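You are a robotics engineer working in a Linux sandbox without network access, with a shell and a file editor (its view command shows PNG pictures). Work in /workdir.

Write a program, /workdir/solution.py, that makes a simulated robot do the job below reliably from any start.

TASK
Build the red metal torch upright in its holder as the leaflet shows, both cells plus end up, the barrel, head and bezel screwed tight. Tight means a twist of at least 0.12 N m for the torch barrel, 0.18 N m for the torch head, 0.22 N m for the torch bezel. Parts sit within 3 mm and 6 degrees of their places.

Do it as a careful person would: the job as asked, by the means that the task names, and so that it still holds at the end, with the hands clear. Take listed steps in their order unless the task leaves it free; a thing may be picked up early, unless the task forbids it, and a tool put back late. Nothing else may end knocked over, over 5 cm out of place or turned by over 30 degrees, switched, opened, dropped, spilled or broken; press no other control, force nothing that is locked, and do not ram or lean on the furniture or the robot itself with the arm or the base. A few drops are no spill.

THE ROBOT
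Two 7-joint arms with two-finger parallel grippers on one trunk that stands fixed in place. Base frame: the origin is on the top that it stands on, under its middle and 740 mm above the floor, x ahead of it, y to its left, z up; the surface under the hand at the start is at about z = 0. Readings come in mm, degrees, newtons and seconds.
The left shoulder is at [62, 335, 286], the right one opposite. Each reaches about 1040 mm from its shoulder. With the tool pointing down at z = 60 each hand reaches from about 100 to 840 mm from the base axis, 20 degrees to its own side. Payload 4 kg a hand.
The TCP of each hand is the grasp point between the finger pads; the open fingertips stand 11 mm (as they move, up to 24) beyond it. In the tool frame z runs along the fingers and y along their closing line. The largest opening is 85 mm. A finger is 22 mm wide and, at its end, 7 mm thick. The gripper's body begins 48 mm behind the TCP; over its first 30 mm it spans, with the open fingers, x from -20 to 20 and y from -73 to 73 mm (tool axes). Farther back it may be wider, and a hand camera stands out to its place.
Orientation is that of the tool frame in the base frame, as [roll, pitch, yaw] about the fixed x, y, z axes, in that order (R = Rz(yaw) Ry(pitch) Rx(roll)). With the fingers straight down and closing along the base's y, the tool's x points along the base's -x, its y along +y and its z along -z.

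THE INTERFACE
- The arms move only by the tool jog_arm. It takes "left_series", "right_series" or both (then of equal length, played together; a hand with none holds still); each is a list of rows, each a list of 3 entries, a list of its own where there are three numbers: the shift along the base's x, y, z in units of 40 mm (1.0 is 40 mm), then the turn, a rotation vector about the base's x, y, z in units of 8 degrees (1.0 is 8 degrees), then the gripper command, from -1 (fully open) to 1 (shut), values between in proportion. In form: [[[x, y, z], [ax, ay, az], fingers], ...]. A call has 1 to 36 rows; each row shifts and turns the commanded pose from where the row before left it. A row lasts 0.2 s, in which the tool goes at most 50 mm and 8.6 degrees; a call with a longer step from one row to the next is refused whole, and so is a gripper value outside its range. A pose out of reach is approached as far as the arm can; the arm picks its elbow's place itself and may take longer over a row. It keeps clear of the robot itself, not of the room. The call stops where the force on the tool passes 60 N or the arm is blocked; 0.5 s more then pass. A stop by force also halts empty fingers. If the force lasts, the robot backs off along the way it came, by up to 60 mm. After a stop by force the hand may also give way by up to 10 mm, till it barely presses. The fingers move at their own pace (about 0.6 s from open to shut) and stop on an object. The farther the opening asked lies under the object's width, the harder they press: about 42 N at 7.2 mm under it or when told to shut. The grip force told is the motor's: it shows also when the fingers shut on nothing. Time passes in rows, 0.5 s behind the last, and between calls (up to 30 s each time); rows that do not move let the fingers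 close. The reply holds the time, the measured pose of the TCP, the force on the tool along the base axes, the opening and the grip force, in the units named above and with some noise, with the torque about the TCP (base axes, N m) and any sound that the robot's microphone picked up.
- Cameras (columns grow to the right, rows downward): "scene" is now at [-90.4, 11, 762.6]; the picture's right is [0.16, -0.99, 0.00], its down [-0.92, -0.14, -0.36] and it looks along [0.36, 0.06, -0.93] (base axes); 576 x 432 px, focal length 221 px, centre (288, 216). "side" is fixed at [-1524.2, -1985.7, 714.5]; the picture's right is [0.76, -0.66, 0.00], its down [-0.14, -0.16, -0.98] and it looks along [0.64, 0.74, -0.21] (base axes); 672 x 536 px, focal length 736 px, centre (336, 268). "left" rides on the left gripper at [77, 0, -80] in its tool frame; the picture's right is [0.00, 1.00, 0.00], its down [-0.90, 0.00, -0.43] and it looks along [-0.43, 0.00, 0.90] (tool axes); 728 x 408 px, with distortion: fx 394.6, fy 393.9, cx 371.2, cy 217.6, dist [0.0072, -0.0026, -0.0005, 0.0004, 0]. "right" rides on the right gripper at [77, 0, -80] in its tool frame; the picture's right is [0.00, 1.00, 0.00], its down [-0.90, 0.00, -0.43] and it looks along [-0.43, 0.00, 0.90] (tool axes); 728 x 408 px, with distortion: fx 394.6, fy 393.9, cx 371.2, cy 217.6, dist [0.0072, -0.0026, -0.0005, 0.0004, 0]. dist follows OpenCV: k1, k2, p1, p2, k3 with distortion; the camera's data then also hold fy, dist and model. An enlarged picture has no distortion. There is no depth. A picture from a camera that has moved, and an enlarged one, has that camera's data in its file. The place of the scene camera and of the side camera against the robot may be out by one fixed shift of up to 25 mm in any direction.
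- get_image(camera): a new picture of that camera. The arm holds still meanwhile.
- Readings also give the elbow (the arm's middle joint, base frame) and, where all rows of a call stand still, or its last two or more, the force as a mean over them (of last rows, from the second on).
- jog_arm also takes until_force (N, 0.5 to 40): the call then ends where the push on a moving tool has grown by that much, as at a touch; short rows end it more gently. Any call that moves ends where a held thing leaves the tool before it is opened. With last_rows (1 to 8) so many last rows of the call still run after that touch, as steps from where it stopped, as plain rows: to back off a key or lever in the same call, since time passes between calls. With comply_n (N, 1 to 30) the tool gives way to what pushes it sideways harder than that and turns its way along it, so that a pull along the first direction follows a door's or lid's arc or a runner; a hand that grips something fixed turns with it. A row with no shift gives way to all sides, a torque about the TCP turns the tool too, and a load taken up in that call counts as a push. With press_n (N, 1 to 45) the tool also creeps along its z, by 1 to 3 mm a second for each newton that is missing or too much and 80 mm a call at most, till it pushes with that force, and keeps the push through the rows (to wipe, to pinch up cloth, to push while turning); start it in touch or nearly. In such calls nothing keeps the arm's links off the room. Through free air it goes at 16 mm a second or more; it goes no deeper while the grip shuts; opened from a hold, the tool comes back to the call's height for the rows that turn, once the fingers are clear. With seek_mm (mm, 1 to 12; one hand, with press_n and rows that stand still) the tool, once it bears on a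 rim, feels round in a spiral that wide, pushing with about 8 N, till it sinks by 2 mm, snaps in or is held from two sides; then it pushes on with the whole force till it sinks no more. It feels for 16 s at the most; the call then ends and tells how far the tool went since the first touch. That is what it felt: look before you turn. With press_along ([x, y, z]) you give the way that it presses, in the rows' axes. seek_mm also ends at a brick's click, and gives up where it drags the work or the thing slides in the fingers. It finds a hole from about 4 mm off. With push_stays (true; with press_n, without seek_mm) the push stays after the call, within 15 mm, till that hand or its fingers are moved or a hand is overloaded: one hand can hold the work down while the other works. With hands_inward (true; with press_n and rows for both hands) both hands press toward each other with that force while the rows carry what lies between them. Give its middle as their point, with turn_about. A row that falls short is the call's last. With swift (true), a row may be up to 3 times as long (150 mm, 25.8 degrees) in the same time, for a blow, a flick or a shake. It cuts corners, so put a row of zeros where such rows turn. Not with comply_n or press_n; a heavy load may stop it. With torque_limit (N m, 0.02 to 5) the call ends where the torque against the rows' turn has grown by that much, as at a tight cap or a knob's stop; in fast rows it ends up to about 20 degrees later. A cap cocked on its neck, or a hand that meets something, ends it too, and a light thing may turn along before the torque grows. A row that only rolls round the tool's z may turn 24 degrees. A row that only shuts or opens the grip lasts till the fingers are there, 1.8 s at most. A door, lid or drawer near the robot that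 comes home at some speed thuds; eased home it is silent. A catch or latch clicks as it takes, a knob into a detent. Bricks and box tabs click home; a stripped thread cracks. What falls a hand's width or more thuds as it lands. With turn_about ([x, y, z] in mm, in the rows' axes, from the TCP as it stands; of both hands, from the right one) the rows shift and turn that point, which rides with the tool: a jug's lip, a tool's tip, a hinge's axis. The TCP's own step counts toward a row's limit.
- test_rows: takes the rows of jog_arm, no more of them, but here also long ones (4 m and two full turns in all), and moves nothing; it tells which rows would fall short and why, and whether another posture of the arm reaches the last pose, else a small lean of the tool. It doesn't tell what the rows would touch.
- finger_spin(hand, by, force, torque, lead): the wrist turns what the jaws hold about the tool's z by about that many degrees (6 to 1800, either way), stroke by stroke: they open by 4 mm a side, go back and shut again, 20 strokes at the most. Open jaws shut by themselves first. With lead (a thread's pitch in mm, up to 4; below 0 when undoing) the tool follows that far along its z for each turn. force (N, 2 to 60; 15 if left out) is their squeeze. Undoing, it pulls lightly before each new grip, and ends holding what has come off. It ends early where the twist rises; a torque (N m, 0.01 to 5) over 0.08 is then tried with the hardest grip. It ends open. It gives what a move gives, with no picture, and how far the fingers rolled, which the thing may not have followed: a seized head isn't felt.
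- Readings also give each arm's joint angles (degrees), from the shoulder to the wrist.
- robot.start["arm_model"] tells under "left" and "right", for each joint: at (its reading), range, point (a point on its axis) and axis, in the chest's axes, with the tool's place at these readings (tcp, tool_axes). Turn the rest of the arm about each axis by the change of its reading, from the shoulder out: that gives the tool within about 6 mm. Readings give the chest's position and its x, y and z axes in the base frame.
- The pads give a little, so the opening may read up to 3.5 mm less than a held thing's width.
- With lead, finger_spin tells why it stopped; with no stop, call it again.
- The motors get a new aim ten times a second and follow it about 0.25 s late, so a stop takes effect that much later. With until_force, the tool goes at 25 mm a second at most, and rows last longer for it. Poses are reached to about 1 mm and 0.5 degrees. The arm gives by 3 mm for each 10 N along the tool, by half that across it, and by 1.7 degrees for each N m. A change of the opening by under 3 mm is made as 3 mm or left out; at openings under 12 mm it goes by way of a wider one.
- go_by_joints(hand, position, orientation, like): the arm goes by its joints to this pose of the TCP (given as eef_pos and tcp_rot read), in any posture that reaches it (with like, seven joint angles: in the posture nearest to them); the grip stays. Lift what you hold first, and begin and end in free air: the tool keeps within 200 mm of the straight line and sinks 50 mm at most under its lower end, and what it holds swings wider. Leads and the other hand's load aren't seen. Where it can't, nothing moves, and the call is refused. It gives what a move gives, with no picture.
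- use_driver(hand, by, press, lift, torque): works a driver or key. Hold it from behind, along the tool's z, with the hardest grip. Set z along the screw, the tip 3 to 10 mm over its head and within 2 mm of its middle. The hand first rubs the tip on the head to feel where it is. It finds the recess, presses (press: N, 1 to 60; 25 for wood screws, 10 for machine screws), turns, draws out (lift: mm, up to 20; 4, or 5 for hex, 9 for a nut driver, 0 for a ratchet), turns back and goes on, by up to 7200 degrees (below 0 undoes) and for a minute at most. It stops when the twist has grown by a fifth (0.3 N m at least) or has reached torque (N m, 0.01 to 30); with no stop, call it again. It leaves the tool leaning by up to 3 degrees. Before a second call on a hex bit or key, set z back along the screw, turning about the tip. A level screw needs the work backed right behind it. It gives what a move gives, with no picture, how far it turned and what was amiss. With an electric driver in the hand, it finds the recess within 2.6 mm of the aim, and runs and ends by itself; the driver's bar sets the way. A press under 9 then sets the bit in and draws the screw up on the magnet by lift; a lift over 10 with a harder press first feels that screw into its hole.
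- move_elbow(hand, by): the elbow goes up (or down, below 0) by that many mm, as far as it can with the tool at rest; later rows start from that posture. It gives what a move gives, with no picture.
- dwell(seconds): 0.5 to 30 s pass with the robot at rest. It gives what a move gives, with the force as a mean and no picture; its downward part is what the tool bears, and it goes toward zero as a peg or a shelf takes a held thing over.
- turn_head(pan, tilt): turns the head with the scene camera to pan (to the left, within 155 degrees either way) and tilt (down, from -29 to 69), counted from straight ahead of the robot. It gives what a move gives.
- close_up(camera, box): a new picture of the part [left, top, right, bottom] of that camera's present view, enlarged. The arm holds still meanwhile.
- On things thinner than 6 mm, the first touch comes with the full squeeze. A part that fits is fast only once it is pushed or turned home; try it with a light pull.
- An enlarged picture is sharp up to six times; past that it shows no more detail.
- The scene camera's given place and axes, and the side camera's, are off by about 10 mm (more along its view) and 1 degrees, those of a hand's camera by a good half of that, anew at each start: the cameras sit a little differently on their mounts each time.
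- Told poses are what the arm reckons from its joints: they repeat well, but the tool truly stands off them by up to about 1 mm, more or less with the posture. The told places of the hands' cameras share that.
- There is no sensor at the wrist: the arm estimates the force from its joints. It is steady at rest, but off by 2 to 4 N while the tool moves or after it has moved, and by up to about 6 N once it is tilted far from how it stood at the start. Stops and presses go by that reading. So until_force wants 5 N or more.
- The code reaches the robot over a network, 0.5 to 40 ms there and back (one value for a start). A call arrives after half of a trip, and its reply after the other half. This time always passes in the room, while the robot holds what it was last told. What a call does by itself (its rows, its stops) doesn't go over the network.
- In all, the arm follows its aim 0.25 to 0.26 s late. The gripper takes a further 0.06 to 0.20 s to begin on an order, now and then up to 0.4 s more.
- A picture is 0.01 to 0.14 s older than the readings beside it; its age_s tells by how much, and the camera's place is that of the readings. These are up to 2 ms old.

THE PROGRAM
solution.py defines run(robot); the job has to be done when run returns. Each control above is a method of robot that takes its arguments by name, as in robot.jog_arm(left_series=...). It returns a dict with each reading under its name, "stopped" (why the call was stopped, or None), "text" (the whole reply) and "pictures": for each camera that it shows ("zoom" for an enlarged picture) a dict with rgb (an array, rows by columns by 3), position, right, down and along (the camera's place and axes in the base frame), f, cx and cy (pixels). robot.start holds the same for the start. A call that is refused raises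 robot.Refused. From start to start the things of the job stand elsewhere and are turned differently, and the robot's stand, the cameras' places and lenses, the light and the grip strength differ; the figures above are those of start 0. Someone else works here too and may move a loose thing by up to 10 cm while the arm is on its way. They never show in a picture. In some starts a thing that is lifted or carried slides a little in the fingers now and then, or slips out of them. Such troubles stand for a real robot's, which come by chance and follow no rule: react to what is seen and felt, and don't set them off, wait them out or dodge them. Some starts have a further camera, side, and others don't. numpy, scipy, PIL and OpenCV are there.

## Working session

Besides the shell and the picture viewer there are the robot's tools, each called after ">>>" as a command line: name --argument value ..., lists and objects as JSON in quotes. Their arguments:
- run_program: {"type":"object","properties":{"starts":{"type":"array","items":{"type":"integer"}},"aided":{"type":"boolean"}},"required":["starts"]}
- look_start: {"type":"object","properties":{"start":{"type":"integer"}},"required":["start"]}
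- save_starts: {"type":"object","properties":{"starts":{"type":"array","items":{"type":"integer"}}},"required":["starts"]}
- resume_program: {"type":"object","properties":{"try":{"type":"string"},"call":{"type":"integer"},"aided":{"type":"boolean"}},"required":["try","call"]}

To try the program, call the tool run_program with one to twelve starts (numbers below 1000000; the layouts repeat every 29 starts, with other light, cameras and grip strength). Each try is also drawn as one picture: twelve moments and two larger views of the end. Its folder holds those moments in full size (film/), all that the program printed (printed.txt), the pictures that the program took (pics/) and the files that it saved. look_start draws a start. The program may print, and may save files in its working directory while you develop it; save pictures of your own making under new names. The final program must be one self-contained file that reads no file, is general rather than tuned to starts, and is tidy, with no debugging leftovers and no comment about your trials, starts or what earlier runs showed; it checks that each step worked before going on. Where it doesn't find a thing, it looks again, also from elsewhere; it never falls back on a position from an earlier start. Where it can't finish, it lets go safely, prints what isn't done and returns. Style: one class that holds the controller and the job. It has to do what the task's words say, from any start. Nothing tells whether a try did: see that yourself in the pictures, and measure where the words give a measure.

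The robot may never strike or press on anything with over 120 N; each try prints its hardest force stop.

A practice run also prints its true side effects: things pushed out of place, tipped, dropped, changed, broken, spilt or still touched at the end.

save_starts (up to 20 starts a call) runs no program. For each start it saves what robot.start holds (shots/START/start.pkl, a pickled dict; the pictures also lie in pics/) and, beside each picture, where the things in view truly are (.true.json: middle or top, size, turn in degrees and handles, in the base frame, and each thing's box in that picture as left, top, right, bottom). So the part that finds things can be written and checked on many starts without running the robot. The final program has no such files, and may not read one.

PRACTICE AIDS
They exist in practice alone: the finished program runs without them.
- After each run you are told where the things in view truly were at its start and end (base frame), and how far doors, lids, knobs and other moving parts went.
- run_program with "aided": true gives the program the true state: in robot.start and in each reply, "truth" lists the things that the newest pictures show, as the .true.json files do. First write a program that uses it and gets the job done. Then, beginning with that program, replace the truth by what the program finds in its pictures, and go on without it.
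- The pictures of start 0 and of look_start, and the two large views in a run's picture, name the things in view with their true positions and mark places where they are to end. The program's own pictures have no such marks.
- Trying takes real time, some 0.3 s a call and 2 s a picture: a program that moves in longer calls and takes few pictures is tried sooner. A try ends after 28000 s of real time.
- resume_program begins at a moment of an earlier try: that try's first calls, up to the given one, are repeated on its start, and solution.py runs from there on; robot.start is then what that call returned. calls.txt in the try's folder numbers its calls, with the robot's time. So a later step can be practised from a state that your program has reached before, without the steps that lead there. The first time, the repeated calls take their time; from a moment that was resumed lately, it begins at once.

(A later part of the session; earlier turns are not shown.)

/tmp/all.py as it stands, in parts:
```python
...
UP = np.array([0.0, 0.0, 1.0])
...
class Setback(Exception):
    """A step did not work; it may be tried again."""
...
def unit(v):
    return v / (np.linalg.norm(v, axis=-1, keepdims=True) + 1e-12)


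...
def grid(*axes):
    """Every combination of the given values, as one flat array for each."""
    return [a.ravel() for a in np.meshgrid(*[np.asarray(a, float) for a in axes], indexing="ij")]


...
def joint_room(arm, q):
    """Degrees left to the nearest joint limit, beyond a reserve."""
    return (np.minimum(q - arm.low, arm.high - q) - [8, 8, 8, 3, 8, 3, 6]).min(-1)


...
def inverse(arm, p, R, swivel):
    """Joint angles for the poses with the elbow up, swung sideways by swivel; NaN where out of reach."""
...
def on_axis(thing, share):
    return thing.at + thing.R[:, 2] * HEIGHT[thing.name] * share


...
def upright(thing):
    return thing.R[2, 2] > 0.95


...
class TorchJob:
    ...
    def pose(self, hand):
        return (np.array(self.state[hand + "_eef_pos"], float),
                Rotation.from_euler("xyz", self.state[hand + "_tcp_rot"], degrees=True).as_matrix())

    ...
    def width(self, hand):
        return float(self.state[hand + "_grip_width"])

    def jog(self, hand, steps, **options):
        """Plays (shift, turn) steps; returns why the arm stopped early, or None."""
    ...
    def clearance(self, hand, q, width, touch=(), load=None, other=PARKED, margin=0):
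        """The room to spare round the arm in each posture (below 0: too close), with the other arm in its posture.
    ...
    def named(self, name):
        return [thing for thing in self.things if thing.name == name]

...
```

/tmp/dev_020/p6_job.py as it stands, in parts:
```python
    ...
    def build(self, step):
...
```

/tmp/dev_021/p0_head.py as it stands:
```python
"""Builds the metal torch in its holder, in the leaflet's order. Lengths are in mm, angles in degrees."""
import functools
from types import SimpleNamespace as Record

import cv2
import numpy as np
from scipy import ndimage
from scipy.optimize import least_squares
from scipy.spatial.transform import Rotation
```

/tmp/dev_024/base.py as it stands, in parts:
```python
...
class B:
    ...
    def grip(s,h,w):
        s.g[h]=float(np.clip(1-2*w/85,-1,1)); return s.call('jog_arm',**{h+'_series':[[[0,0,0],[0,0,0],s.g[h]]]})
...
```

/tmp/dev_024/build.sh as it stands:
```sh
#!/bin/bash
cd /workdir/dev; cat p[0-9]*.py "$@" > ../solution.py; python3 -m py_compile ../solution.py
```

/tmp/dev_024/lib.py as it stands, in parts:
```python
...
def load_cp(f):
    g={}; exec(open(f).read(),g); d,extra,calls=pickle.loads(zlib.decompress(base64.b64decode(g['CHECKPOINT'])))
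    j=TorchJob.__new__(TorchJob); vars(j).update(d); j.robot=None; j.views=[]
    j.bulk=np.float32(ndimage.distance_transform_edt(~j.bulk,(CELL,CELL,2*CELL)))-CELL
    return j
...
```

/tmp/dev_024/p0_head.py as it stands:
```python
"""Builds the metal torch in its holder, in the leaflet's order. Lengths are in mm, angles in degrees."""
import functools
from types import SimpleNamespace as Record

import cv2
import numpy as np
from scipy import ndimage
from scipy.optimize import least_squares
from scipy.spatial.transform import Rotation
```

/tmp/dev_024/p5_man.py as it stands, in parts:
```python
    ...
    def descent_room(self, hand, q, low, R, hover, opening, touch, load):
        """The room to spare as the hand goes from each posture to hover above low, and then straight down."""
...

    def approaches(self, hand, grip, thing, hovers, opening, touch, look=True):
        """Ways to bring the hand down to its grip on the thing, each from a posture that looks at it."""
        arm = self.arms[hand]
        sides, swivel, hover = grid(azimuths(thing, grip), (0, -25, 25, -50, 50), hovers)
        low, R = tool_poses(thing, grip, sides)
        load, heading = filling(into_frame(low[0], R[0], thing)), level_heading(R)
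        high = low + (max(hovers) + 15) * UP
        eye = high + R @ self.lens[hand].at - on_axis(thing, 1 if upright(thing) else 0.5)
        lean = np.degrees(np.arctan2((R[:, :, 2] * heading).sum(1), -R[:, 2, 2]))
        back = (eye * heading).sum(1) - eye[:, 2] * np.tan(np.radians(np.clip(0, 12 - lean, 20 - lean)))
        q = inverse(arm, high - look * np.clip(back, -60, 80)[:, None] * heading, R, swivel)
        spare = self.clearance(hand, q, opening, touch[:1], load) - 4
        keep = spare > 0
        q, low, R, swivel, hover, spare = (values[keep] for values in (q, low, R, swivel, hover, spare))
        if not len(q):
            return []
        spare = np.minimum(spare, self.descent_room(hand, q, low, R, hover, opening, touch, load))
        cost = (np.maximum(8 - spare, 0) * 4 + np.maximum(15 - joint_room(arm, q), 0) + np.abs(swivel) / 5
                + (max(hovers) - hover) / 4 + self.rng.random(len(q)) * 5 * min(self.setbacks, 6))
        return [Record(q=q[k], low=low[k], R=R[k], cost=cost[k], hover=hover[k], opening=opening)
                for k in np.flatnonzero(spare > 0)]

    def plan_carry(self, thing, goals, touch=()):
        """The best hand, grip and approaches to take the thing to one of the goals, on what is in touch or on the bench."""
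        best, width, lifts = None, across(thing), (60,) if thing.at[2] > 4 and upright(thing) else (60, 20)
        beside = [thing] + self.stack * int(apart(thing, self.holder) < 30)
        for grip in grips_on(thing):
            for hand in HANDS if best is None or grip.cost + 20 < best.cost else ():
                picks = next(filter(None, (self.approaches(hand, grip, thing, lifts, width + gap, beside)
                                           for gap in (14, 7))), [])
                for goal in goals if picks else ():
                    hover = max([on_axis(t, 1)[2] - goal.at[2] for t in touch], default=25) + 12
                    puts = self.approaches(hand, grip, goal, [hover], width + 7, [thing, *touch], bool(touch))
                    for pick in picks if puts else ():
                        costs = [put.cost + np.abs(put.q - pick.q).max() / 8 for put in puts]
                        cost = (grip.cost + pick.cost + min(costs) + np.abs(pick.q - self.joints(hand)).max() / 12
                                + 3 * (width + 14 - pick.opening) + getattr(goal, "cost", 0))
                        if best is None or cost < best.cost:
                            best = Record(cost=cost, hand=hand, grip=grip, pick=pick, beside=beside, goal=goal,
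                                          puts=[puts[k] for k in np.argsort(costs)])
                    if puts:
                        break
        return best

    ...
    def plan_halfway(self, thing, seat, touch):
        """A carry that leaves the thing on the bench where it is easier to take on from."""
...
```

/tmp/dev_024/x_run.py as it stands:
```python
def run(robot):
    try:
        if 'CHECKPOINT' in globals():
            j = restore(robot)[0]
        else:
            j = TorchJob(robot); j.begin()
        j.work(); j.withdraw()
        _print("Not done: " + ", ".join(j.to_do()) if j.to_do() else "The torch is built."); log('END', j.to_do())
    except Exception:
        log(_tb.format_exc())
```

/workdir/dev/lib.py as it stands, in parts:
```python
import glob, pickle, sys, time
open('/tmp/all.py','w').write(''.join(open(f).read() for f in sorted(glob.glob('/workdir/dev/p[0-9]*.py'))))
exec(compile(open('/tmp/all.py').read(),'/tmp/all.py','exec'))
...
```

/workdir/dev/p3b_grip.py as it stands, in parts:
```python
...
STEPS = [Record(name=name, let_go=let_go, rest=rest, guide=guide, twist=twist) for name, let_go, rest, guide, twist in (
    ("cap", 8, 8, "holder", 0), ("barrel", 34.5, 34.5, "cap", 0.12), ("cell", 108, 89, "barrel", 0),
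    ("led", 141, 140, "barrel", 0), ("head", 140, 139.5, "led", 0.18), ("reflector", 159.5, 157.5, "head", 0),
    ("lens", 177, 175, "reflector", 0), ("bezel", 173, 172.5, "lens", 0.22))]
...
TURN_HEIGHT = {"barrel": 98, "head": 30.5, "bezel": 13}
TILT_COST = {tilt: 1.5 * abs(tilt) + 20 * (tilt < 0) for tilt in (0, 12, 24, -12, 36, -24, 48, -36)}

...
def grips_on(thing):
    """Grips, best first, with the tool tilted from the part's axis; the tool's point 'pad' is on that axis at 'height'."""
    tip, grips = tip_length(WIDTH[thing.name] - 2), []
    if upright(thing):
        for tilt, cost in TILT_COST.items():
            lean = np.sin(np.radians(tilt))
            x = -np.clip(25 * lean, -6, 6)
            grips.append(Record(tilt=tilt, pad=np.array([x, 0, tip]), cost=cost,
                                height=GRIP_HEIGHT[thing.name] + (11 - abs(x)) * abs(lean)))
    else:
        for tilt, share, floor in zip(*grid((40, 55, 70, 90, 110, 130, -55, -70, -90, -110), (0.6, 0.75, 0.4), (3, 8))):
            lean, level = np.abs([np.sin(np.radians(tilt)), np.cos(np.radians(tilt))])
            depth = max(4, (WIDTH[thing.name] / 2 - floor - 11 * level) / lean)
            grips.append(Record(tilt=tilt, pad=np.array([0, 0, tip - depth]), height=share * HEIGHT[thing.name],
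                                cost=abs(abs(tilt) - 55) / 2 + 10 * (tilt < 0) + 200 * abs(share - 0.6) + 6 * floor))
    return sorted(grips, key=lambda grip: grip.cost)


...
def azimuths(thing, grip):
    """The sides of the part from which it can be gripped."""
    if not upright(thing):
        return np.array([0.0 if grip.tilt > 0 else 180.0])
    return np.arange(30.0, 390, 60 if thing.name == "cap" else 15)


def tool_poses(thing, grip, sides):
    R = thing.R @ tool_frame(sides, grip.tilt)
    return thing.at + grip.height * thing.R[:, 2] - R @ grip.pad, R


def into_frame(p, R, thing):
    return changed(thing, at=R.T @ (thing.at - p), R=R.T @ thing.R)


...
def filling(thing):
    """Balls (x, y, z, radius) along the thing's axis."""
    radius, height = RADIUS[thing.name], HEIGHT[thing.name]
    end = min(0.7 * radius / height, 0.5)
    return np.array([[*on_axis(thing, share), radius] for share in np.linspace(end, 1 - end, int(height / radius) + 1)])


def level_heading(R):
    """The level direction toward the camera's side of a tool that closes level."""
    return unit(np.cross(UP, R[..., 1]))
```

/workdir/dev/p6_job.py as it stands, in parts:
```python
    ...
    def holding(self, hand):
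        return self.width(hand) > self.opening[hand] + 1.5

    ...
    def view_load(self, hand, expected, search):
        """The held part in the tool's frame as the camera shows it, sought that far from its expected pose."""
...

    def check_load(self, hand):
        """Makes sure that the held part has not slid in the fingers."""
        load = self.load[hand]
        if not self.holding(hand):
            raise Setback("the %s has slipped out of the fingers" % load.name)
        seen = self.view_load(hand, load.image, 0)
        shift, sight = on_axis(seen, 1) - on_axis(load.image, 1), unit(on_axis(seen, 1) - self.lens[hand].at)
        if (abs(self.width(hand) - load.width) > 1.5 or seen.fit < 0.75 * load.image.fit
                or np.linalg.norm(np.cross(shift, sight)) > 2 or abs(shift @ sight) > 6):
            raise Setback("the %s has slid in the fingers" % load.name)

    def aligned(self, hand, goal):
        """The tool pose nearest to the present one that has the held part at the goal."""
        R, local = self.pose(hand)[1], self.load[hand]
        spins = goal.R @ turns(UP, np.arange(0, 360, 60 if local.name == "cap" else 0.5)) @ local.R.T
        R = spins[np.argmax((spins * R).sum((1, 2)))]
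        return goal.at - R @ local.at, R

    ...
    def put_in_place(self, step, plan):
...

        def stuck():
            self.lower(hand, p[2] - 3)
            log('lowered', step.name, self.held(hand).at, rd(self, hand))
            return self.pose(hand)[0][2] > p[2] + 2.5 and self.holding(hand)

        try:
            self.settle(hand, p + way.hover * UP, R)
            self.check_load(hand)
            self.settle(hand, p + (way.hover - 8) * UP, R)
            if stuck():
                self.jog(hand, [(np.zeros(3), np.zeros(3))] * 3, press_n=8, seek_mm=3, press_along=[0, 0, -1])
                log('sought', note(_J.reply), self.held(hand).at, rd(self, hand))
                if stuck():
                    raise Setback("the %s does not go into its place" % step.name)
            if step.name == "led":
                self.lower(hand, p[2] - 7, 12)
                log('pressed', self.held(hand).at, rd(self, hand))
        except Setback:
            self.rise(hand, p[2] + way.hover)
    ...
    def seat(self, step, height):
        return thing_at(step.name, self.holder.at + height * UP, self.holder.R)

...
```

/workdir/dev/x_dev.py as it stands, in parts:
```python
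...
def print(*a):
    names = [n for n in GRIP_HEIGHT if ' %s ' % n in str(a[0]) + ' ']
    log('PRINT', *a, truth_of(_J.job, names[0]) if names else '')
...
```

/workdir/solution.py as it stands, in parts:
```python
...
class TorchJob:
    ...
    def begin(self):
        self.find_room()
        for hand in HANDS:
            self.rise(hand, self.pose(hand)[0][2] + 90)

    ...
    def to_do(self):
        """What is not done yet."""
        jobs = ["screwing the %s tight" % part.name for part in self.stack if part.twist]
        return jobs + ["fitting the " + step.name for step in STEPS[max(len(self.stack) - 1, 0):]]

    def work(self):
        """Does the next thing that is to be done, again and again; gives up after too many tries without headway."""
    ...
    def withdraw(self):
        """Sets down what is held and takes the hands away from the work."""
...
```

```bash
cd /workdir/dev; python3 - <<'EOF'
s = open('p5_man.py').read()
a = s.index('    def approaches(self'); b = s.index('    def plan_carry(self')
new = '''    def approaches(self, hand, grip, thing, hovers, opening, touch, look=True):
        """Ways to bring the hand down to its grip on the thing, each from a posture that looks at it as well as may be."""
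        arm = self.arms[hand]
        sides, swivel = grid(azimuths(thing, grip), (0, -25, 25, -50, 50, -75, 75))
        low, R = tool_poses(thing, grip, sides)
        fits = self.clearance(hand, inverse(arm, low, R, swivel), opening, touch) > -6
        fits = np.flatnonzero(np.isin(sides, sides[fits]))
        if not len(fits):
            return []
        index, hover = grid(fits, hovers)
        low, R, swivel = (values[index.astype(int)] for values in (low, R, swivel))
        load, heading = filling(into_frame(low[0], R[0], thing)), level_heading(R)
        high = low + (max(hovers) + 15) * UP
        eye = high + R @ self.lens[hand].at - on_axis(thing, 1 if upright(thing) else 0.5)
        lean = np.degrees(np.arctan2((R[:, :, 2] * heading).sum(1), -R[:, 2, 2]))
        back = (eye * heading).sum(1) - eye[:, 2] * np.tan(np.radians(np.clip(0, 12 - lean, 20 - lean)))
        for skimp in (0, 0.5, 1) if look else (0,):
            q = inverse(arm, high - look * (1 - skimp) * np.clip(back, -60, 80)[:, None] * heading, R, swivel)
            spare = self.clearance(hand, q, opening, touch[:1], load) - 4
            k = np.flatnonzero(spare > 0)
            if len(k):
                spare[k] = np.minimum(spare[k], self.descent_room(hand, q[k], low[k], R[k], hover[k], opening, touch, load))
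            if (spare > 0).any():
                break
        cost = (np.maximum(8 - spare, 0) * 4 + np.maximum(15 - joint_room(arm, q), 0) + np.abs(swivel) / 5 + 80 * skimp
                + (max(hovers) - hover) / 4 + self.rng.random(len(q)) * 5 * min(self.setbacks, 6))
        return [Record(q=q[k], low=low[k], R=R[k], cost=cost[k], hover=hover[k], opening=opening)
                for k in np.flatnonzero(spare > 0)]

'''
open('p5_man.py', 'w').write(s[:a] + new + s[b:])
s = open('p3b_grip.py').read()
s = s.replace("grid((40, 55, 70, 90, 110, 130, -55, -70, -90, -110), (0.6, 0.75, 0.4), (3, 8))", "grid(LYING_TILTS, (0.6, 0.75, 0.4), (3, 8))")
s = s.replace("TILT_COST = {", "LYING_TILTS = (40, 55, 70, 90, 105, 118, 130, -55, -70, -90, -105, -118, -130)\nTILT_COST = {")
open('p3b_grip.py', 'w').write(s)
s = open('p6_job.py').read()
old = s[s.index('    def check_load(self, hand):'):s.index('    def aligned(self')]
new = '''    def slid(self, hand):
        """Whether the held part has slid in the fingers since it was gripped."""
        load = self.load[hand]
        seen = self.view_load(hand, load.image, 0)
        shift, sight = on_axis(seen, 1) - on_axis(load.image, 1), unit(on_axis(seen, 1) - self.lens[hand].at)
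        return (abs(self.width(hand) - load.width) > 1.5 or seen.fit < 0.75 * load.image.fit
                or np.linalg.norm(np.cross(shift, sight)) > 2 or abs(shift @ sight) > 6)

    def check_load(self, hand):
        if not self.holding(hand):
            raise Setback("the %s has slipped out of the fingers" % self.load[hand].name)
        if self.slid(hand):
            raise Setback("the %s has slid in the fingers" % self.load[hand].name)

'''
s = s.replace(old, new)
s = s.replace('''        def stuck():
''', '''        def stuck(short):
''').replace("return self.pose(hand)[0][2] > p[2] + 2.5 and self.holding(hand)", "return self.pose(hand)[0][2] > p[2] + short and self.holding(hand)")
s = s.replace('''            if stuck():
                self.jog(''', '''            if stuck(2.5):
                self.jog(''').replace('''                if stuck():
''', '''                if stuck(12 if self.slid(hand) else 4.5):
''')
open('p6_job.py', 'w').write(s)
EOF
cat > /tmp/t1.py <<'EOF'
exec(open('/workdir/dev/lib.py').read())
for cp in ('028_start65/cp_104','028_start65/cp_246','024_start36/cp_228'):
    j=load_cp('/workdir/runs/%s.txt'%cp)
    b=j.named('barrel')[0]
    t=time.time(); seat=j.seat(STEPS[1],STEPS[1].let_go); p=j.plan_halfway(b,seat,j.stack); print(cp,p and (p.hand,p.grip.tilt,p.grip.height,p.cost,p.goal.at,p.pick.cost), time.time()-t)
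EOF
python3 /tmp/t1.py; cat p3a_find.py
```

```text
028_start65/cp_104 ('left', np.float64(118.0), np.float64(87.0), np.float64(226.14487719370842), array([142. , -56. ,  16.5]), np.float64(124.82287867959619)) 69.13062405586243
028_start65/cp_246 ('left', np.float64(118.0), np.float64(87.0), np.float64(230.71507497264705), array([  78. , -152. ,   16.5]), np.float64(132.10546177412084)) 85.32495784759521
024_start36/cp_228 ('left', np.float64(-118.0), np.float64(69.6), np.float64(121.9131586276733), array([158.99, -97.01,  16.5 ]), np.float64(41.38776066123998)) 58.243064641952515


# ---------------------------------------------------------------- finding the parts by their colours

PITCH = 1.5
PLANE = 12.0
# For each material: its tints against the mat's, and how widely they spread.
COLOURS = {
    "m": ((0.02, 0.01, -0.15), (0.06, 0.04, 0.30)),  # mat
    "b": ((0.23, 0.24, -0.20), (0.09, 0.05, 0.25)),  # blue
    "n": ((0.00, 0.18, -0.45), (0.25, 0.08, 0.35)),  # navy
    "c": ((0.49, 0.10, 0.35), (0.05, 0.04, 0.28)),  # cream
    "k": ((0.20, 0.09, -1.40), (0.20, 0.09, 0.45)),  # black
    "w": ((0.46, 0.16, 0.35), (0.05, 0.04, 0.25)),  # white
    "g": ((0.58, -0.30, 0.20), (0.12, 0.28, 0.30)),  # gold
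    "r": ((1.60, 0.16, -1.05), (0.40, 0.08, 0.38)),  # red
    "l": ((0.32, 0.13, 0.10), (0.04, 0.03, 0.10)),  # clear
    "o": ((0.40, -0.45, -0.35), (0.25, 0.35, 0.40)),  # gold that mirrors the mat
    "x": ((0.44, 0.15, 0.05), (0.07, 0.04, 0.40)),  # silver
}


def evidence(rgb, tint):
    """For each material, how much likelier it makes these colours than mat or clutter do (a logarithm)."""
    t, odds = tints(rgb) - tint, {}
    for material, (mean, spread) in COLOURS.items():
        off = ((t - np.float32(mean)) / np.float32(spread)) ** 2
        odds[material] = np.minimum(np.exp(-0.5 * off.sum(-1)) * 0.15 / np.prod(spread), 8)
    # Red metal may mirror or lie in deep shade; gold and the lens may shine.
    odds["r"] = np.maximum(odds["r"], 5 * ((t[..., 0] > 0.62) & (np.abs(t[..., 1] - 0.13) < 0.19)))
    odds["g"] = np.maximum(odds["g"], 8 * (rgb[..., :2].min(-1) > 240))
    odds["l"] = np.maximum(odds["l"], odds["x"] / 4)
    return np.log((0.3 + np.array([odds[material] for material in MATERIALS])) / (1 + odds["m"] / 2))


def likeness(picture, thing, tint, others=()):
    """The mean evidence that the colours in the picture give for the thing at its pose."""
    ball = np.random.default_rng(0).uniform(-1, 1, (1500, 3)) * [RADIUS[thing.name], RADIUS[thing.name], HEIGHT[thing.name] / 2]
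    points = on_axis(thing, 0.5) + ball @ thing.R.T
    pixels, materials = project(picture, points), pierce(thing, picture.at[None], unit(points - picture.at))
    seen = (materials > 0) & in_frame(picture, pixels) & ~screened(picture.at, points, picture.screens)
    for other in others:
        seen &= pierce(other, points, unit(picture.at - points)) == 0
    if seen.sum() < 30:
        return 0.0
    return evidence(sample(picture.rgb, pixels[None, seen])[0], tint)[materials[seen], np.arange(seen.sum())].mean()


def resting(name, lie, spin, middle=(0, 0, 0)):
    """A part on the bench with its axis turned from upright by lie, toward the heading spin."""
    R = turns(UP, spin) @ turns([0, 1, 0], lie)
    height = abs(R[2, 2]) * HEIGHT[name] / 2 + np.sin(np.radians(lie)) * WIDTH[name] / 2
    return thing_at(name, np.array([middle[0], middle[1], height]) - R[:, 2] * HEIGHT[name] / 2, R)


def spins(name, lie):
    sides = PIECES[name][0].sides
    return range(0, 360 if lie % 180 else 180 if name == "holder" else 360 // sides if sides else 1, 15)


@functools.lru_cache(maxsize=None)
def stencil(name, lie, spin, slant, height):
    """A resting part and a rim of mat round it, seen from above its x axis and cast on the level PLANE.

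    Gives a sample of places (in steps of PITCH), their materials, and the area that each stands for."""
    thing = resting(name, lie, spin)
    eye = height * np.array([np.tan(np.radians(slant)), 0, 1])
    middle = eye + (on_axis(thing, 0.5) - eye) * (height - PLANE) / (height - on_axis(thing, 0.5)[2])
    pitch = PITCH * (2 if span(name) > 40 else 1)
    steps = np.arange(-1, 1, pitch / (1.5 * span(name) + 8)) * (1.5 * span(name) + 8)
    places = np.c_[tuple(grid(steps, steps, [0]))] + middle
    met = pierce(thing, eye[None], unit(places - eye), 0.9)
    away = pitch * ndimage.distance_transform_edt(met.reshape(len(steps), -1) == 0).ravel()
    chosen = np.random.default_rng(0).permutation(np.flatnonzero((away == 0) | (np.abs(away - 5.2) < 3)))
    return places[chosen[:600], :2] / PITCH, met[chosen[:600]].astype(int), pitch ** 2 * max(len(chosen) / 600, 1)


def spot_things(picture, kinds):
    """The resting parts of these kinds (name, lie) that the picture shows.

    Each has a 'fit', the mean evidence on it, lessened where its colours go on beyond it."""
    tint, reach = mat_tint(picture.rgb), picture.at[2]
    if tint is None:
        return []
    steps = np.arange(-reach - 120, reach + 120, PITCH)
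    plane = np.stack(np.meshgrid(picture.at[0] + steps, picture.at[1] + steps, [PLANE], indexing="ij"), -1)[:, :, 0]
    pixels = project(picture, plane)
    shown = in_frame(picture, pixels, 2)
    coarse = shown[::3, ::3].copy()
    coarse[coarse] = ~screened(picture.at, plane[::3, ::3][coarse], picture.screens + [0, 0, 0, 2])
    shown &= np.kron(coarse, np.ones((3, 3), bool))[:len(steps), :len(steps)]
    rgb = sample(cv2.GaussianBlur(picture.rgb, (0, 0), 0.3 * picture.focal[0] / reach + 0.1), pixels)[shown]
    odds, mat = np.zeros((len(MATERIALS),) + shown.shape, np.float32), np.zeros(shown.shape, np.float32)
    odds[:, shown], mat[shown] = evidence(rgb, tint), is_mat(tints(rgb) - tint)
    away = plane[..., :2] - picture.at[:2]
    seeds = (cv2.blur(shown - mat, (35, 35)) > 0.12) & (cv2.blur(mat, (75, 75)) > 0.08) & shown
    seeds = 2 * np.argwhere((seeds & (np.linalg.norm(away, axis=2) < reach))[::2, ::2])
    tiles = (seeds // int(reach / 8 / PITCH)) @ [1000, 1]
    height, found = int(1.3 ** round(np.log(reach) / np.log(1.3))), []
    for tile in np.unique(tiles):
        cells = seeds[tiles == tile] @ [len(steps), 1]
        x, y = -away.reshape(-1, 2)[cells].mean(0)
        azimuth, slant = np.degrees(np.arctan2(y, x)), np.degrees(np.arctan2(np.hypot(x, y), reach))
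        turn = turns(UP, azimuth)[:2, :2].T
        for name, lie in kinds:
            tried = []
            for spin in spins(name, lie):
                places, materials, area = stencil(name, lie, spin, 5 * round(slant / 5), height)
                offsets = np.round(places @ turn).astype(int) @ [len(steps), 1]
                weights, index = np.where(materials, 1, 0.4), offsets + materials * shown.size
                few = cells[np.argsort(-odds.take(cells[:, None] + index[:50], mode="clip") @ weights[:50])[:10]]
                scores = odds.take(few[:, None] + index, mode="clip") @ weights * area
                tried.append((scores.max(), spin, few[scores.argmax()], offsets, materials))
            score, spin, cell, offsets, materials = max(tried, key=lambda entry: entry[0])
            body, rim, materials = cell + offsets[materials > 0], cell + offsets[materials == 0], materials[materials > 0]
            seen = shown.take(body, mode="clip").mean()
            fit = odds.take(body + materials * shown.size, mode="clip").mean() / max(seen, 0.8)
            if fit > 0.4 and seen > 0.6 and mat.take(rim, mode="clip").mean() > 0.25:
                thing = resting(name, lie, spin + azimuth, plane.reshape(-1, 3)[cell])
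                found.append((score, changed(thing, fit=fit), body, rim, np.bincount(materials) / len(body)))
    claimed, kept = np.zeros(shown.shape, bool), []
    for _, thing, body, rim, shares in sorted(found, key=lambda entry: -entry[0]):
        if claimed.take(body, mode="clip").mean() < 0.4:
            own = np.zeros(shown.shape, np.uint8)
            own.put(body, 1, mode="clip")
            claimed |= (cv2.morphologyEx(own, cv2.MORPH_CLOSE, disc(4)) > 0) & (odds[np.flatnonzero(shares)].max(0) > 0)
            alike = odds[np.flatnonzero(shares > 0.25)].max(0) > 0.3
            kept.append((thing, rim[(alike | ~shown).take(rim, mode="clip")], len(rim)))
    return [changed(thing, fit=thing.fit * (1 - (1 - 0.6 * claimed.take(beyond, mode="clip")).sum() / count) ** 2)
            for thing, beyond, count in kept]


def shows(picture, thing):
    """Whether the thing's place is in the picture, unscreened and seen steeply enough to be spotted."""
    middle = on_axis(thing, 0.5)
    return bool(in_frame(picture, project(picture, middle), 20) and unit(picture.at - middle)[2] > 0.73
                and not screened(picture.at, middle[None], picture.screens + [0, 0, 0, 3])[0])


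def apart(a, b):
    return np.linalg.norm((on_axis(a, 0.5) - on_axis(b, 0.5))[:2])


def gather(pictures, kinds):
    """The parts that the pictures agree on, surest first; 'fit' is the mean over the pictures that show their place."""
    groups = []
    for thing in sorted((t for picture in pictures for t in spot_things(picture, kinds)), key=lambda t: -t.fit):
        group = next((g for g in groups if g[0].name == thing.name and apart(g[0], thing) < 22
                      and g[0].R[:, 2] @ thing.R[:, 2] > 0.9), None)
        groups.append([thing]) if group is None else group.append(thing)
    things = []
    for group in groups:
        fits, chances = [t.fit for t in group], sum(shows(picture, group[0]) for picture in pictures)
        shift = np.average([on_axis(t, 0.5) for t in group], 0, fits) - on_axis(group[0], 0.5)
        things.append(changed(group[0], at=group[0].at + shift, fit=sum(fits) / (max(chances, len(fits)) + 0.5)))
    return sorted(things, key=lambda t: -t.fit)


AS_LAID_OUT = [(name, 0) for name in PIECES] + [("barrel", 90)]


# ---------------------------------------------------------------- the bench

CELL = 4.0
TALLEST = 280.0
BENCH = np.stack(np.meshgrid(np.arange(-360, 720, CELL), np.arange(-1000, 1000, CELL), [0.0], indexing="ij"), -1)[:, :, 0]
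LEVELS = np.arange(0, TALLEST, 2 * CELL)
LEAFLET = Record(half=210.0, deep=193.0, slope=np.radians(54))


def bench_view(picture):
    """For each cell of the bench: whether the picture shows it, whether as bare mat and whether as paper."""
    pixels, tint = project(picture, BENCH), mat_tint(picture.rgb)
    shown = in_frame(picture, pixels, 3) & (tint is not None)
    shown[shown] = ~screened(picture.at, BENCH[shown], picture.screens + [0, 0, 0, 3])
    t = sample(tints(picture.rgb) - (0 if tint is None else tint), pixels)
    return shown, shown & is_mat(t), shown & (np.abs(t[..., :2] - (0.47, 0.12)).max(-1) < 0.1) & (t[..., 2] > -0.1)


def find_leaflets(bare, paper):
    """The leaflets' lower edges, from the share of pictures that show each cell as mat and as paper.

    Each is given as its middle and axes: toward its back, along the edge, up."""
    side, found = np.float32(paper - bare), []
    offsets = np.stack(np.meshgrid(*[np.arange(-62, 63) * CELL] * 2, [0.0], indexing="ij"), -1)[:, :, 0]
    best, heading = np.full(side.shape, -1.0), np.zeros(side.shape)
    for yaw in range(360):
        back, along, _ = np.moveaxis(offsets @ turns(UP, yaw), -1, 0)
        within = np.abs(along) < LEAFLET.half
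        edge = np.clip(back / CELL, -1, 1) * (np.abs(back) < 14) * within
        ends = np.where(within, 1, -1) * (np.abs(np.abs(along) - LEAFLET.half) < 24) * (np.abs(back - 10) < 10)
        kernel = 0.7 * edge / np.abs(edge).sum() + 0.3 * ends / np.abs(ends).sum()
        score = cv2.filter2D(side, -1, np.float32(kernel), borderType=cv2.BORDER_CONSTANT)
        heading[score > best], best = yaw, np.maximum(best, score)
    while best.max() > 0.55:
        cell = np.unravel_index(best.argmax(), best.shape)
        found.append(Record(at=BENCH[cell], R=turns(UP, heading[cell]), fit=best.max()))
        best[np.linalg.norm(BENCH - BENCH[cell], axis=-1) < 1.8 * LEAFLET.half] = 0
    return found


def leaflet_distance(points, leaflet):
    """Signed distance to the wedge under a leaflet, or a little less."""
    back, along, up = np.moveaxis((points - leaflet.at) @ leaflet.R, -1, 0)
    face = up * np.cos(LEAFLET.slope) - back * np.sin(LEAFLET.slope)
    sides = np.stack([face, np.abs(along) - LEAFLET.half, back - LEAFLET.deep])
    return np.maximum(np.hypot(*np.maximum(sides[:2], 0)) + np.minimum(sides.max(0), 0), sides[2])
```

```bash
cd /workdir/dev; cat p3_vis.py
```

```text
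# ---------------------------------------------------------------- the parts and their shapes

MATERIALS = "mbnckwgrlox"
GRAIN = 0.25


def outline(sides, profile, stretch=1.0):
    """One piece of a part: a round or many-sided section along a profile 'radius,height,material ...'.

    The profile runs outward along the foot, up the outside and inward over the top. A capital
    material marks a corner of the profile that shows as a reliable edge."""
    rows = [row.split(",") for row in profile.split()]
    corners, materials = np.array([row[:2] for row in rows], float), [row[2] for row in rows]
    dots = np.int32(np.round(corners / GRAIN))
    skin = np.zeros(dots.max(0)[::-1] + 2, np.uint8)
    solid = cv2.fillPoly(skin.copy(), [dots], 1)
    for a, b, material in zip(dots.tolist(), dots[1:].tolist(), materials):
        cv2.line(skin, a, b, MATERIALS.index(material.lower()))
    depth, nearest = ndimage.distance_transform_edt(skin == 0, return_indices=True)
    return Record(sides=sides, stretch=stretch, corners=corners, materials=materials,
                  chart=solid * (depth > 0) * skin[tuple(nearest)])


PIECES = {
    "holder": [outline(4, "0,0,b 37,0,b 37,7.5,B 0,7.5,b", 54 / 37),
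               outline(6, "16.4,8,c 26,8,C 26,22,C 17.6,22,C 16.4,20.3,c 16.4,8,c")],
    "peg": [outline(4, "0,0,c 28,0,c 28,7.5,C 0,7.5,c"), outline(0, "0,7.5,c 12.8,7.5,c 12.8,24,c 11.3,28,c 0,28,c")],
    "cap": [outline(6, "0,0,k 16,0,K 16,22,K 0,22,k"),
            outline(0, "0,22,x 13.2,22,x 13.2,29.6,w 12,31,W 6,31,G 0,31,g")],
    "barrel": [outline(0, "13.7,0,r 16,0,R 16,24,r 16.5,24,r 16.5,80,r 16,80,r 16,106,X 15.3,106,x 15.3,114,r "
                          "14.5,116,R 13.7,116,R 13.7,0,r")],
    "cell": [outline(0, "0,0,w 13.1,0,N 13.1,32,W 13.1,47.7,w 12.4,48.5,W 3.3,48.5,w 3.3,50,w 0,50,w")],
    "led": [outline(0, "0,0,g 12.6,0,o 13.3,1,o 13.3,6,o 14.6,6,o 14.6,11.4,G 13.9,12,g 10.1,12.3,W 2.8,12.3,g "
                       "2.3,14,g 0,14,g")],
    "head": [outline(0, "15.7,0,k 19,0,K 19.3,13,k 19,13,k 23.5,29,k 23.5,32,k 22.2,32.5,x 22.1,40,K 21.4,42,K "
                        "19.9,42,K 18,28,k 10,20,k 15.7,18,k 15.7,0,k")],
    "reflector": [outline(0, "4,0,x 10,0,x 17.5,18,x 18.5,20,x 21.65,20,x 21.65,23,W 17.4,23,X 4,2,x 4,0,x")],
    "lens": [outline(0, "0,0,l 15.5,0,l 17,5,l 21.7,5,L 21.7,10,L 0,10,l")],
    "bezel": [outline(0, "22.5,0,r 25.5,0,R 25.8,13,r 25.5,16.5,r 24.3,20,R 19,20,R 19,17,r 22.5,17,r 22.5,0,r")],
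}
HEIGHT = {name: max(piece.corners[:, 1].max() for piece in pieces) for name, pieces in PIECES.items()}
WIDTH = {name: 2 * pieces[0].corners[:, 0].max() for name, pieces in PIECES.items()}
RADIUS = {**{name: width / 2 for name, width in WIDTH.items()}, "holder": 65.5, "peg": 39.6, "cap": 18.5}


def thing_at(name, at, R=np.eye(3)):
    """A part with the middle of its foot at this place and its axis along the third column of R."""
    return Record(name=name, at=np.array(at, float), R=np.array(R))


def changed(record, **fields):
    return Record(**{**vars(record), **fields})


def on_axis(thing, share):
    return thing.at + thing.R[:, 2] * HEIGHT[thing.name] * share


def span(name):
    """The radius of a ball round the part's middle that holds it."""
    return np.hypot(RADIUS[name], HEIGHT[name] / 2)


def thing_cylinders(thing):
    """Cylinders that take up the thing's room."""
    found = []
    for piece in PIECES[thing.name]:
        (_, foot), (r, top) = piece.corners.min(0), piece.corners.max(0)
        posts = [(0, 0, top, r * (1.15 if piece.sides == 6 else 1))]
        if piece.sides == 4:
            long, bolts = r * piece.stretch, 4 * (thing.name == "holder")
            posts = [(0, s * (long - r), top, r) for s in (-1, 1)]
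            posts += [(x, y, top + bolts, 11) for x in (10 - r, r - 10) for y in (10 - long, long - 10)]
        found += [cylinder(thing.at + thing.R @ (x, y, foot), thing.at + thing.R @ (x, y, z), radius)
                  for x, y, z, radius in posts]
    return found


def section(piece, count):
    """Points round a piece of radius 1, and the level outward normals there."""
    a = (np.arange(count) + 0.5) * 2 * np.pi / count
    face = np.round(a * piece.sides / (2 * np.pi)) * 2 * np.pi / piece.sides if piece.sides else a
    points = np.c_[np.cos(a), piece.stretch * np.sin(a), 0 * a] / np.cos(a - face)[:, None]
    return points, np.c_[np.cos(face), np.sin(face), 0 * a]


def pierce(thing, origins, directions, stride=0.6):
    """The material that each ray meets first in the thing; 0 where it misses."""
    origins, directions = np.float32((origins - thing.at) @ thing.R), np.float32(directions @ thing.R)
    nearest = (([0, 0, HEIGHT[thing.name] / 2] - origins) * directions).sum(1, keepdims=True)
    along = np.float32(np.maximum(nearest + np.arange(-span(thing.name), span(thing.name), stride), 0.8))
    x, y, z = (origins[..., [k]] + along * directions[:, [k]] for k in range(3))
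    met = np.zeros(x.shape, np.uint8)
    for piece in PIECES[thing.name]:
        faces = np.arange(piece.sides // 2) * 2 * np.pi / max(piece.sides, 1)
        r = np.max([np.abs(np.cos(a) * x + np.sin(a) / piece.stretch * y) for a in faces], 0) if piece.sides else np.hypot(x, y)
        met = np.maximum(met, cv2.remap(piece.chart, np.float32(r / GRAIN), z / GRAIN, cv2.INTER_NEAREST))
    return met[np.arange(len(met)), (met > 0).argmax(1)]


def edges(thing, picture, others=()):
    """Points on the thing's edges that the picture shows and the edges' directions, in the thing's frame."""
    eye = (picture.at - thing.at) @ thing.R
    points, directions = [], []
    for piece in PIECES[thing.name]:
        ring, out = section(piece, 72)
        rises = unit(np.diff(piece.corners, axis=0))
        for k, ((r, z), material) in enumerate(zip(piece.corners, piece.materials)):
            if material.isupper():
                rim = r * ring + z * UP
                seen = np.any([((eye - rim) * (rise[1] * out - rise[0] * UP)).sum(1) > 0
                               for rise in rises[max(k - 1, 0):k + 1]], 0)
                points.append(rim[seen])
                directions.append(np.cross(UP, out[seen]))
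            if k < len(rises) and not piece.sides and rises[k, 1] > 0.5 and piece.corners[k + 1, 1] > z + 3:
                end = piece.corners[k + 1]
                lean = (r + (eye[2] - z) * rises[k, 0] / rises[k, 1]) / (np.hypot(*eye[:2]) + 1e-6)
                for turn in (-np.arccos(lean), np.arccos(lean)) if abs(lean) < 1 else ():
                    side = turns(UP, np.degrees(turn)) @ unit(eye * [1, 1, 0])
                    length = (end[1] - z) * np.hypot(*unit(eye - z * UP)[:2])
                    line = np.linspace(piece.corners[k], end, int(length / 1.5) + 3)[1:-1]
                    points.append(line[:, :1] * side + line[:, 1:] * UP)
                    directions.append(np.tile(rises[k, 0] * side + rises[k, 1] * UP, (len(line), 1)))
    points, directions = np.vstack(points), np.vstack(directions)
    placed = points @ thing.R.T + thing.at
    seen = in_frame(picture, project(picture, placed), 3) & ~screened(picture.at, placed, picture.screens)
    for solid in (thing, *others):
        seen &= pierce(solid, placed, unit(picture.at - placed)) == 0
    return points[seen], directions[seen]


def nudged(thing, x, frame=np.eye(3)):
    """The thing shifted along and turned about the frame's axes, round its top."""
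    turn, top = Rotation.from_rotvec(frame @ x[3:], degrees=True).as_matrix(), on_axis(thing, 1)
    return changed(thing, at=top + turn @ (thing.at - top) + frame @ x[:3], R=turn @ thing.R)


def spun(thing, degrees):
    """The thing turned about the vertical through its middle."""
    turn, middle = turns(UP, degrees), on_axis(thing, 0.5)
    return changed(thing, at=middle + turn @ (thing.at - middle), R=turn @ thing.R)


def misses(camera, thing, match):
    """How far the thing's edges lie from the matched ones, softened for outliers, in units of their scatter."""
    pixels = project(camera, match.points @ thing.R.T + thing.at)
    miss = ((pixels - match.pixels) * match.normals).sum(1) / match.scatter
    return miss / (1 + miss ** 2) ** 0.25


def fit_edges(picture, thing, sigma, search=3.0, frame=np.eye(3), others=()):
    """Refines a thing's pose on its edges in the picture, sought up to search away.

    sigma holds how far it may be shifted along and turned about the frame's axes. The result is a
    copy of the thing, whose 'fit' is the share of its edges that were found."""
    points, directions = edges(thing, picture, others)
    if len(points) < 30:
        return changed(thing, fit=0.0)
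    scale = picture.focal[0] / np.linalg.norm(on_axis(thing, 1) - picture.at)
    image = cv2.GaussianBlur(np.sqrt(np.float32(picture.rgb) + 4), (0, 0), max(0.6, 0.1 * scale))
    x, sigma, step = np.zeros(6), np.array(sigma, float), max(0.3, 0.06 * scale)

    def pixels_at(y, local=points):
        pose = nudged(thing, y, frame)
        return project(picture, local @ pose.R.T + pose.at)

    def contrast(reach):
        """Edge strength across each edge point, out to reach either way."""
        pixels = pixels_at(x)
        normals = unit(pixels_at(x, points + 0.1 * directions) - pixels) @ [[0, 1], [-1, 0]]
        offsets = np.arange(-int(reach / step) - 2, int(reach / step) + 3) * step
        colours = sample(image, pixels[:, None] + offsets[:, None] * normals[:, None])
        strength = np.linalg.norm(colours[:, 4:] - colours[:, :-4], axis=2)
        return pixels, normals, offsets[2:-2], strength / (strength + 0.8)

    if search:
        pixels, normals, offsets, strength = contrast(1.6 * search * scale + 2)
        shifts = np.c_[tuple(grid(*[np.linspace(-search, search, int(8 * search) + 1) * scale] * 2))]
        index = np.clip(np.round((normals @ shifts.T - offsets[0]) / step).astype(int), 0, len(offsets) - 1)
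        goal = pixels + shifts[np.take_along_axis(ndimage.maximum_filter1d(strength, 5), index, 1).sum(0).argmax()]
        x = least_squares(lambda y: np.r_[(pixels_at(y) - goal).ravel() / scale, y / sigma], x).x
    for window in (1.5, 1.0, 0.7, 0.5, 0.4):
        reach = max(window * scale, 1.6)
        pixels, normals, offsets, strength = contrast(reach)
        peak = (strength[:, 1:-1] >= strength[:, :-2]) & (strength[:, 1:-1] >= strength[:, 2:])
        merit = peak * strength[:, 1:-1] * (1 - 0.5 * (offsets[1:-1] / reach) ** 2)
        found, offset = merit.max(1) > 0.2, offsets[1:-1][merit.argmax(1)]
        match = Record(points=points[found], pixels=(pixels + offset[:, None] * normals)[found],
                       normals=normals[found], scatter=max(0.12 * scale, 0.3))
        x = least_squares(lambda y: np.r_[misses(picture, nudged(thing, y, frame), match) / 4, y / sigma],
                          x, max_nfev=12).x
    fitted = nudged(thing, x, frame)
    strength = merit.max(1)[found] * (np.abs(misses(picture, fitted, match)) < 1.5)
    return changed(fitted, match=match, fit=np.clip((strength - 0.2) / 0.3, 0, 1).sum() / len(points))


def shifted_camera(camera, x):
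    """The camera moved along and turned about its own axes."""
    return changed(camera, at=camera.at + camera.axes @ x[:3],
                   axes=camera.axes @ Rotation.from_rotvec(x[3:], degrees=True).as_matrix())


def adjust_views(thing, sigma, frame, sightings, mount):
    """The shift of a hand's camera and the thing's pose that best explain (picture, match) pairs of it.

    sigma is as for fit_edges, and mount tells likewise how far the camera may sit from its known place."""
    spread = np.r_[mount, sigma, np.tile([0.4, 0.4, 0.4, 0.06, 0.06, 0.06], len(sightings))]

    def residuals(x):
        rows = (x * spread).reshape(-1, 6)
        pose = nudged(thing, rows[1], frame)
        return np.concatenate([x] + [misses(shifted_camera(picture, rows[0] + own), pose, match) / 4
                                     for (picture, match), own in zip(sightings, rows[2:])])

    rows = (least_squares(residuals, np.zeros(len(spread)), max_nfev=40).x * spread).reshape(-1, 6)
    return rows[0], nudged(thing, rows[1], frame)


def upright(thing):
    return thing.R[2, 2] > 0.95


def lean_of(thing):
    """The angle between the part's axis and the vertical."""
    return np.degrees(np.arccos(np.clip(thing.R[2, 2], -1, 1)))


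def doubts(thing, across, rise, lean):
    """The sigma and frame for a fit of a thing whose place, height and lean are in doubt by this much."""
    if abs(thing.R[2, 2]) > 0.95:
        return [across, across, rise, lean, lean, 5 if PIECES[thing.name][0].sides else 0.01], np.eye(3)
    return [across, across, rise, 0.01, lean, 5], turns(UP, np.degrees(np.arctan2(thing.R[1, 2], thing.R[0, 2])))


def best_fit(picture, thing, doubt, search, others):
    """The best of the edge fits that start from the poses with which the thing's own may be confused."""
    sigma, frame = doubts(thing, *doubt)
    guesses = [spun(thing, spin) for spin in (range(-28, 30, 7) if thing.name == "cap" else (0, -6, 6) if sigma[5] > 1 else (0,))]
    if not upright(thing) and search > 5:
        guesses = [changed(guess, at=guess.at + shift * guess.R[:, 2]) for guess in guesses for shift in (0, -8, 8)]
    fits = [fit_edges(picture, guess, sigma, search, frame, others) for guess in guesses]
    return fit_edges(picture, max(fits, key=lambda fit: fit.fit), sigma, 0, frame, others)


def joint_fit(pictures, thing, search, others):
    """The pose of a thing that may lean or lie high, from several pictures together."""
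    seen = max((best_fit(picture, thing, (5, 2, 2), search, others) for picture in pictures), key=lambda fit: fit.fit)
    for reach, doubt in ((4, (5, 5, 5)), (1, (3, 3, 3)), (0, (0.5, 0.5, 0.2))):
        sigma, frame = doubts(seen, *doubt)
        fits = [fit_edges(picture, seen, np.minimum(sigma, [5, 5, 2, 2, 2, 2]), reach, frame, others) for picture in pictures]
        sightings = [(picture, fit.match) for picture, fit in zip(pictures, fits) if fit.fit > 0.35]
        seen = adjust_views(seen, sigma, frame, sightings, np.full(6, 1e-3))[1]
    return changed(seen, fit=np.mean([fit.fit for fit in fits]))
```

```bash
cd /workdir/dev; python3 - <<'EOF'
s = open('p0_head.py').read()
s = s.replace("import functools\n", "import functools\nimport warnings\n").replace("from scipy.spatial.transform import Rotation\n", "from scipy.spatial.transform import Rotation\n\n# A level tool has many equal sets of roll, pitch and yaw; any of them will do.\nwarnings.filterwarnings(\"ignore\", \"Gimbal lock\")\n")
open('p0_head.py', 'w').write(s)
EOF
cat > z_final.py <<'EOF'


def run(robot):
    job = TorchJob(robot)
    job.begin()
    job.work()
    job.withdraw()
    print("Not done: " + ", ".join(job.to_do()) if job.to_do() else "The torch is built.")
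EOF
cat > final.py <<'EOF'
"""Writes the finished program: the parts without their dev statements."""
import glob, re, sys
text = ''.join(open(f).read() for f in sorted(glob.glob('/workdir/dev/p[0-9]*.py')) + ['/workdir/dev/z_final.py'])
lines = [l for l in text.split('\n') if not (re.match(r'\s*(log|keep|checkpoint)\(', l) or l.rstrip().endswith('# dev'))]
text = re.sub(r'\n{4,}', '\n\n\n', '\n'.join(lines))
compile(text, 'solution.py', 'exec')
open(sys.argv[1] if len(sys.argv) > 1 else '/workdir/solution.py', 'w').write(text)
print(len(lines), 'lines; longest', max(map(len, lines)))
EOF
python3 final.py /tmp/final.py; python3 -m pyflakes /tmp/final.py 2>&1 | head; grep -n "truth\|_J\|rd(" /tmp/final.py; ./build.sh x_dev.py x_run.py
```

```text
1841 lines; longest 132
python3.13: No module named pyflakes
80:    return Record(points=points, axes=np.array(axes), tcp=tcp, low=low, high=high,
85:def forward(arm, q):
103:        at, frame, points, axes = forward(arm, q)
184:    return Record(rgb=np.ascontiguousarray(shot["rgb"], np.uint8), at=np.array(shot["position"], float), axes=axes,
263:    return Record(sides=sides, stretch=stretch, corners=corners, materials=materials,
291:    return Record(name=name, at=np.array(at, float), R=np.array(R))
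295:    return Record(**{**vars(record), **fields})
431:        match = Record(points=points[found], pixels=(pixels + offset[:, None] * normals)[found],
664:LEAFLET = Record(half=210.0, deep=193.0, slope=np.radians(54))
693:        found.append(Record(at=BENCH[cell], R=turns(UP, heading[cell]), fit=best.max()))
715:STEPS = [Record(name=name, let_go=let_go, rest=rest, guide=guide, twist=twist) for name, let_go, rest, guide, twist in (
753:            grips.append(Record(tilt=tilt, pad=np.array([x, 0, tip]), cost=cost,
759:            grips.append(Record(tilt=tilt, pad=np.array([0, 0, tip - depth]), height=share * HEIGHT[thing.name],
767:    return [Record(tilt=tilt, pad=pad, height=TURN_HEIGHT[name], cost=cost) for tilt, cost in TILT_COST.items()]
878:        p, R, points, _ = forward(self.arms[hand], self.joints(hand) if q is None else q)
915:        p, R, points, _ = forward(self.arms[hand], q[good])
970:        p, R, _, _ = forward(arm, ends)
997:            ends = forward(arm, np.linspace(start, target, 3))[0]
1000:                p, R, _, _ = forward(arm, q)
1092:        for k, (p, R) in enumerate(zip(*forward(self.arms[hand], q)[:2])):
1207:        p, R, _, _ = forward(self.arms[hand], q)
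1225:            p, R, _, _ = forward(self.arms[hand], q)
1341:        start = forward(arm, np.nan_to_num(q))[0]
1374:        return [Record(q=q[k], low=low[k], R=R[k], cost=cost[k], hover=hover[k], opening=opening)
1393:                            best = Record(cost=cost, hand=hand, grip=grip, pick=pick, beside=beside, goal=goal,
1608:            edge = Record(tilt=tilt, pad=np.array([-11 * np.sign(tilt), 0, tip_length(0)]), height=0)
1648:        p, R, _, _ = forward(arm, np.nan_to_num(q))
1665:                    plans += [Record(hand=hand, grip=grip, way=way, room=angle, cost=grip.cost + way.cost + 6000 / angle - 33
```

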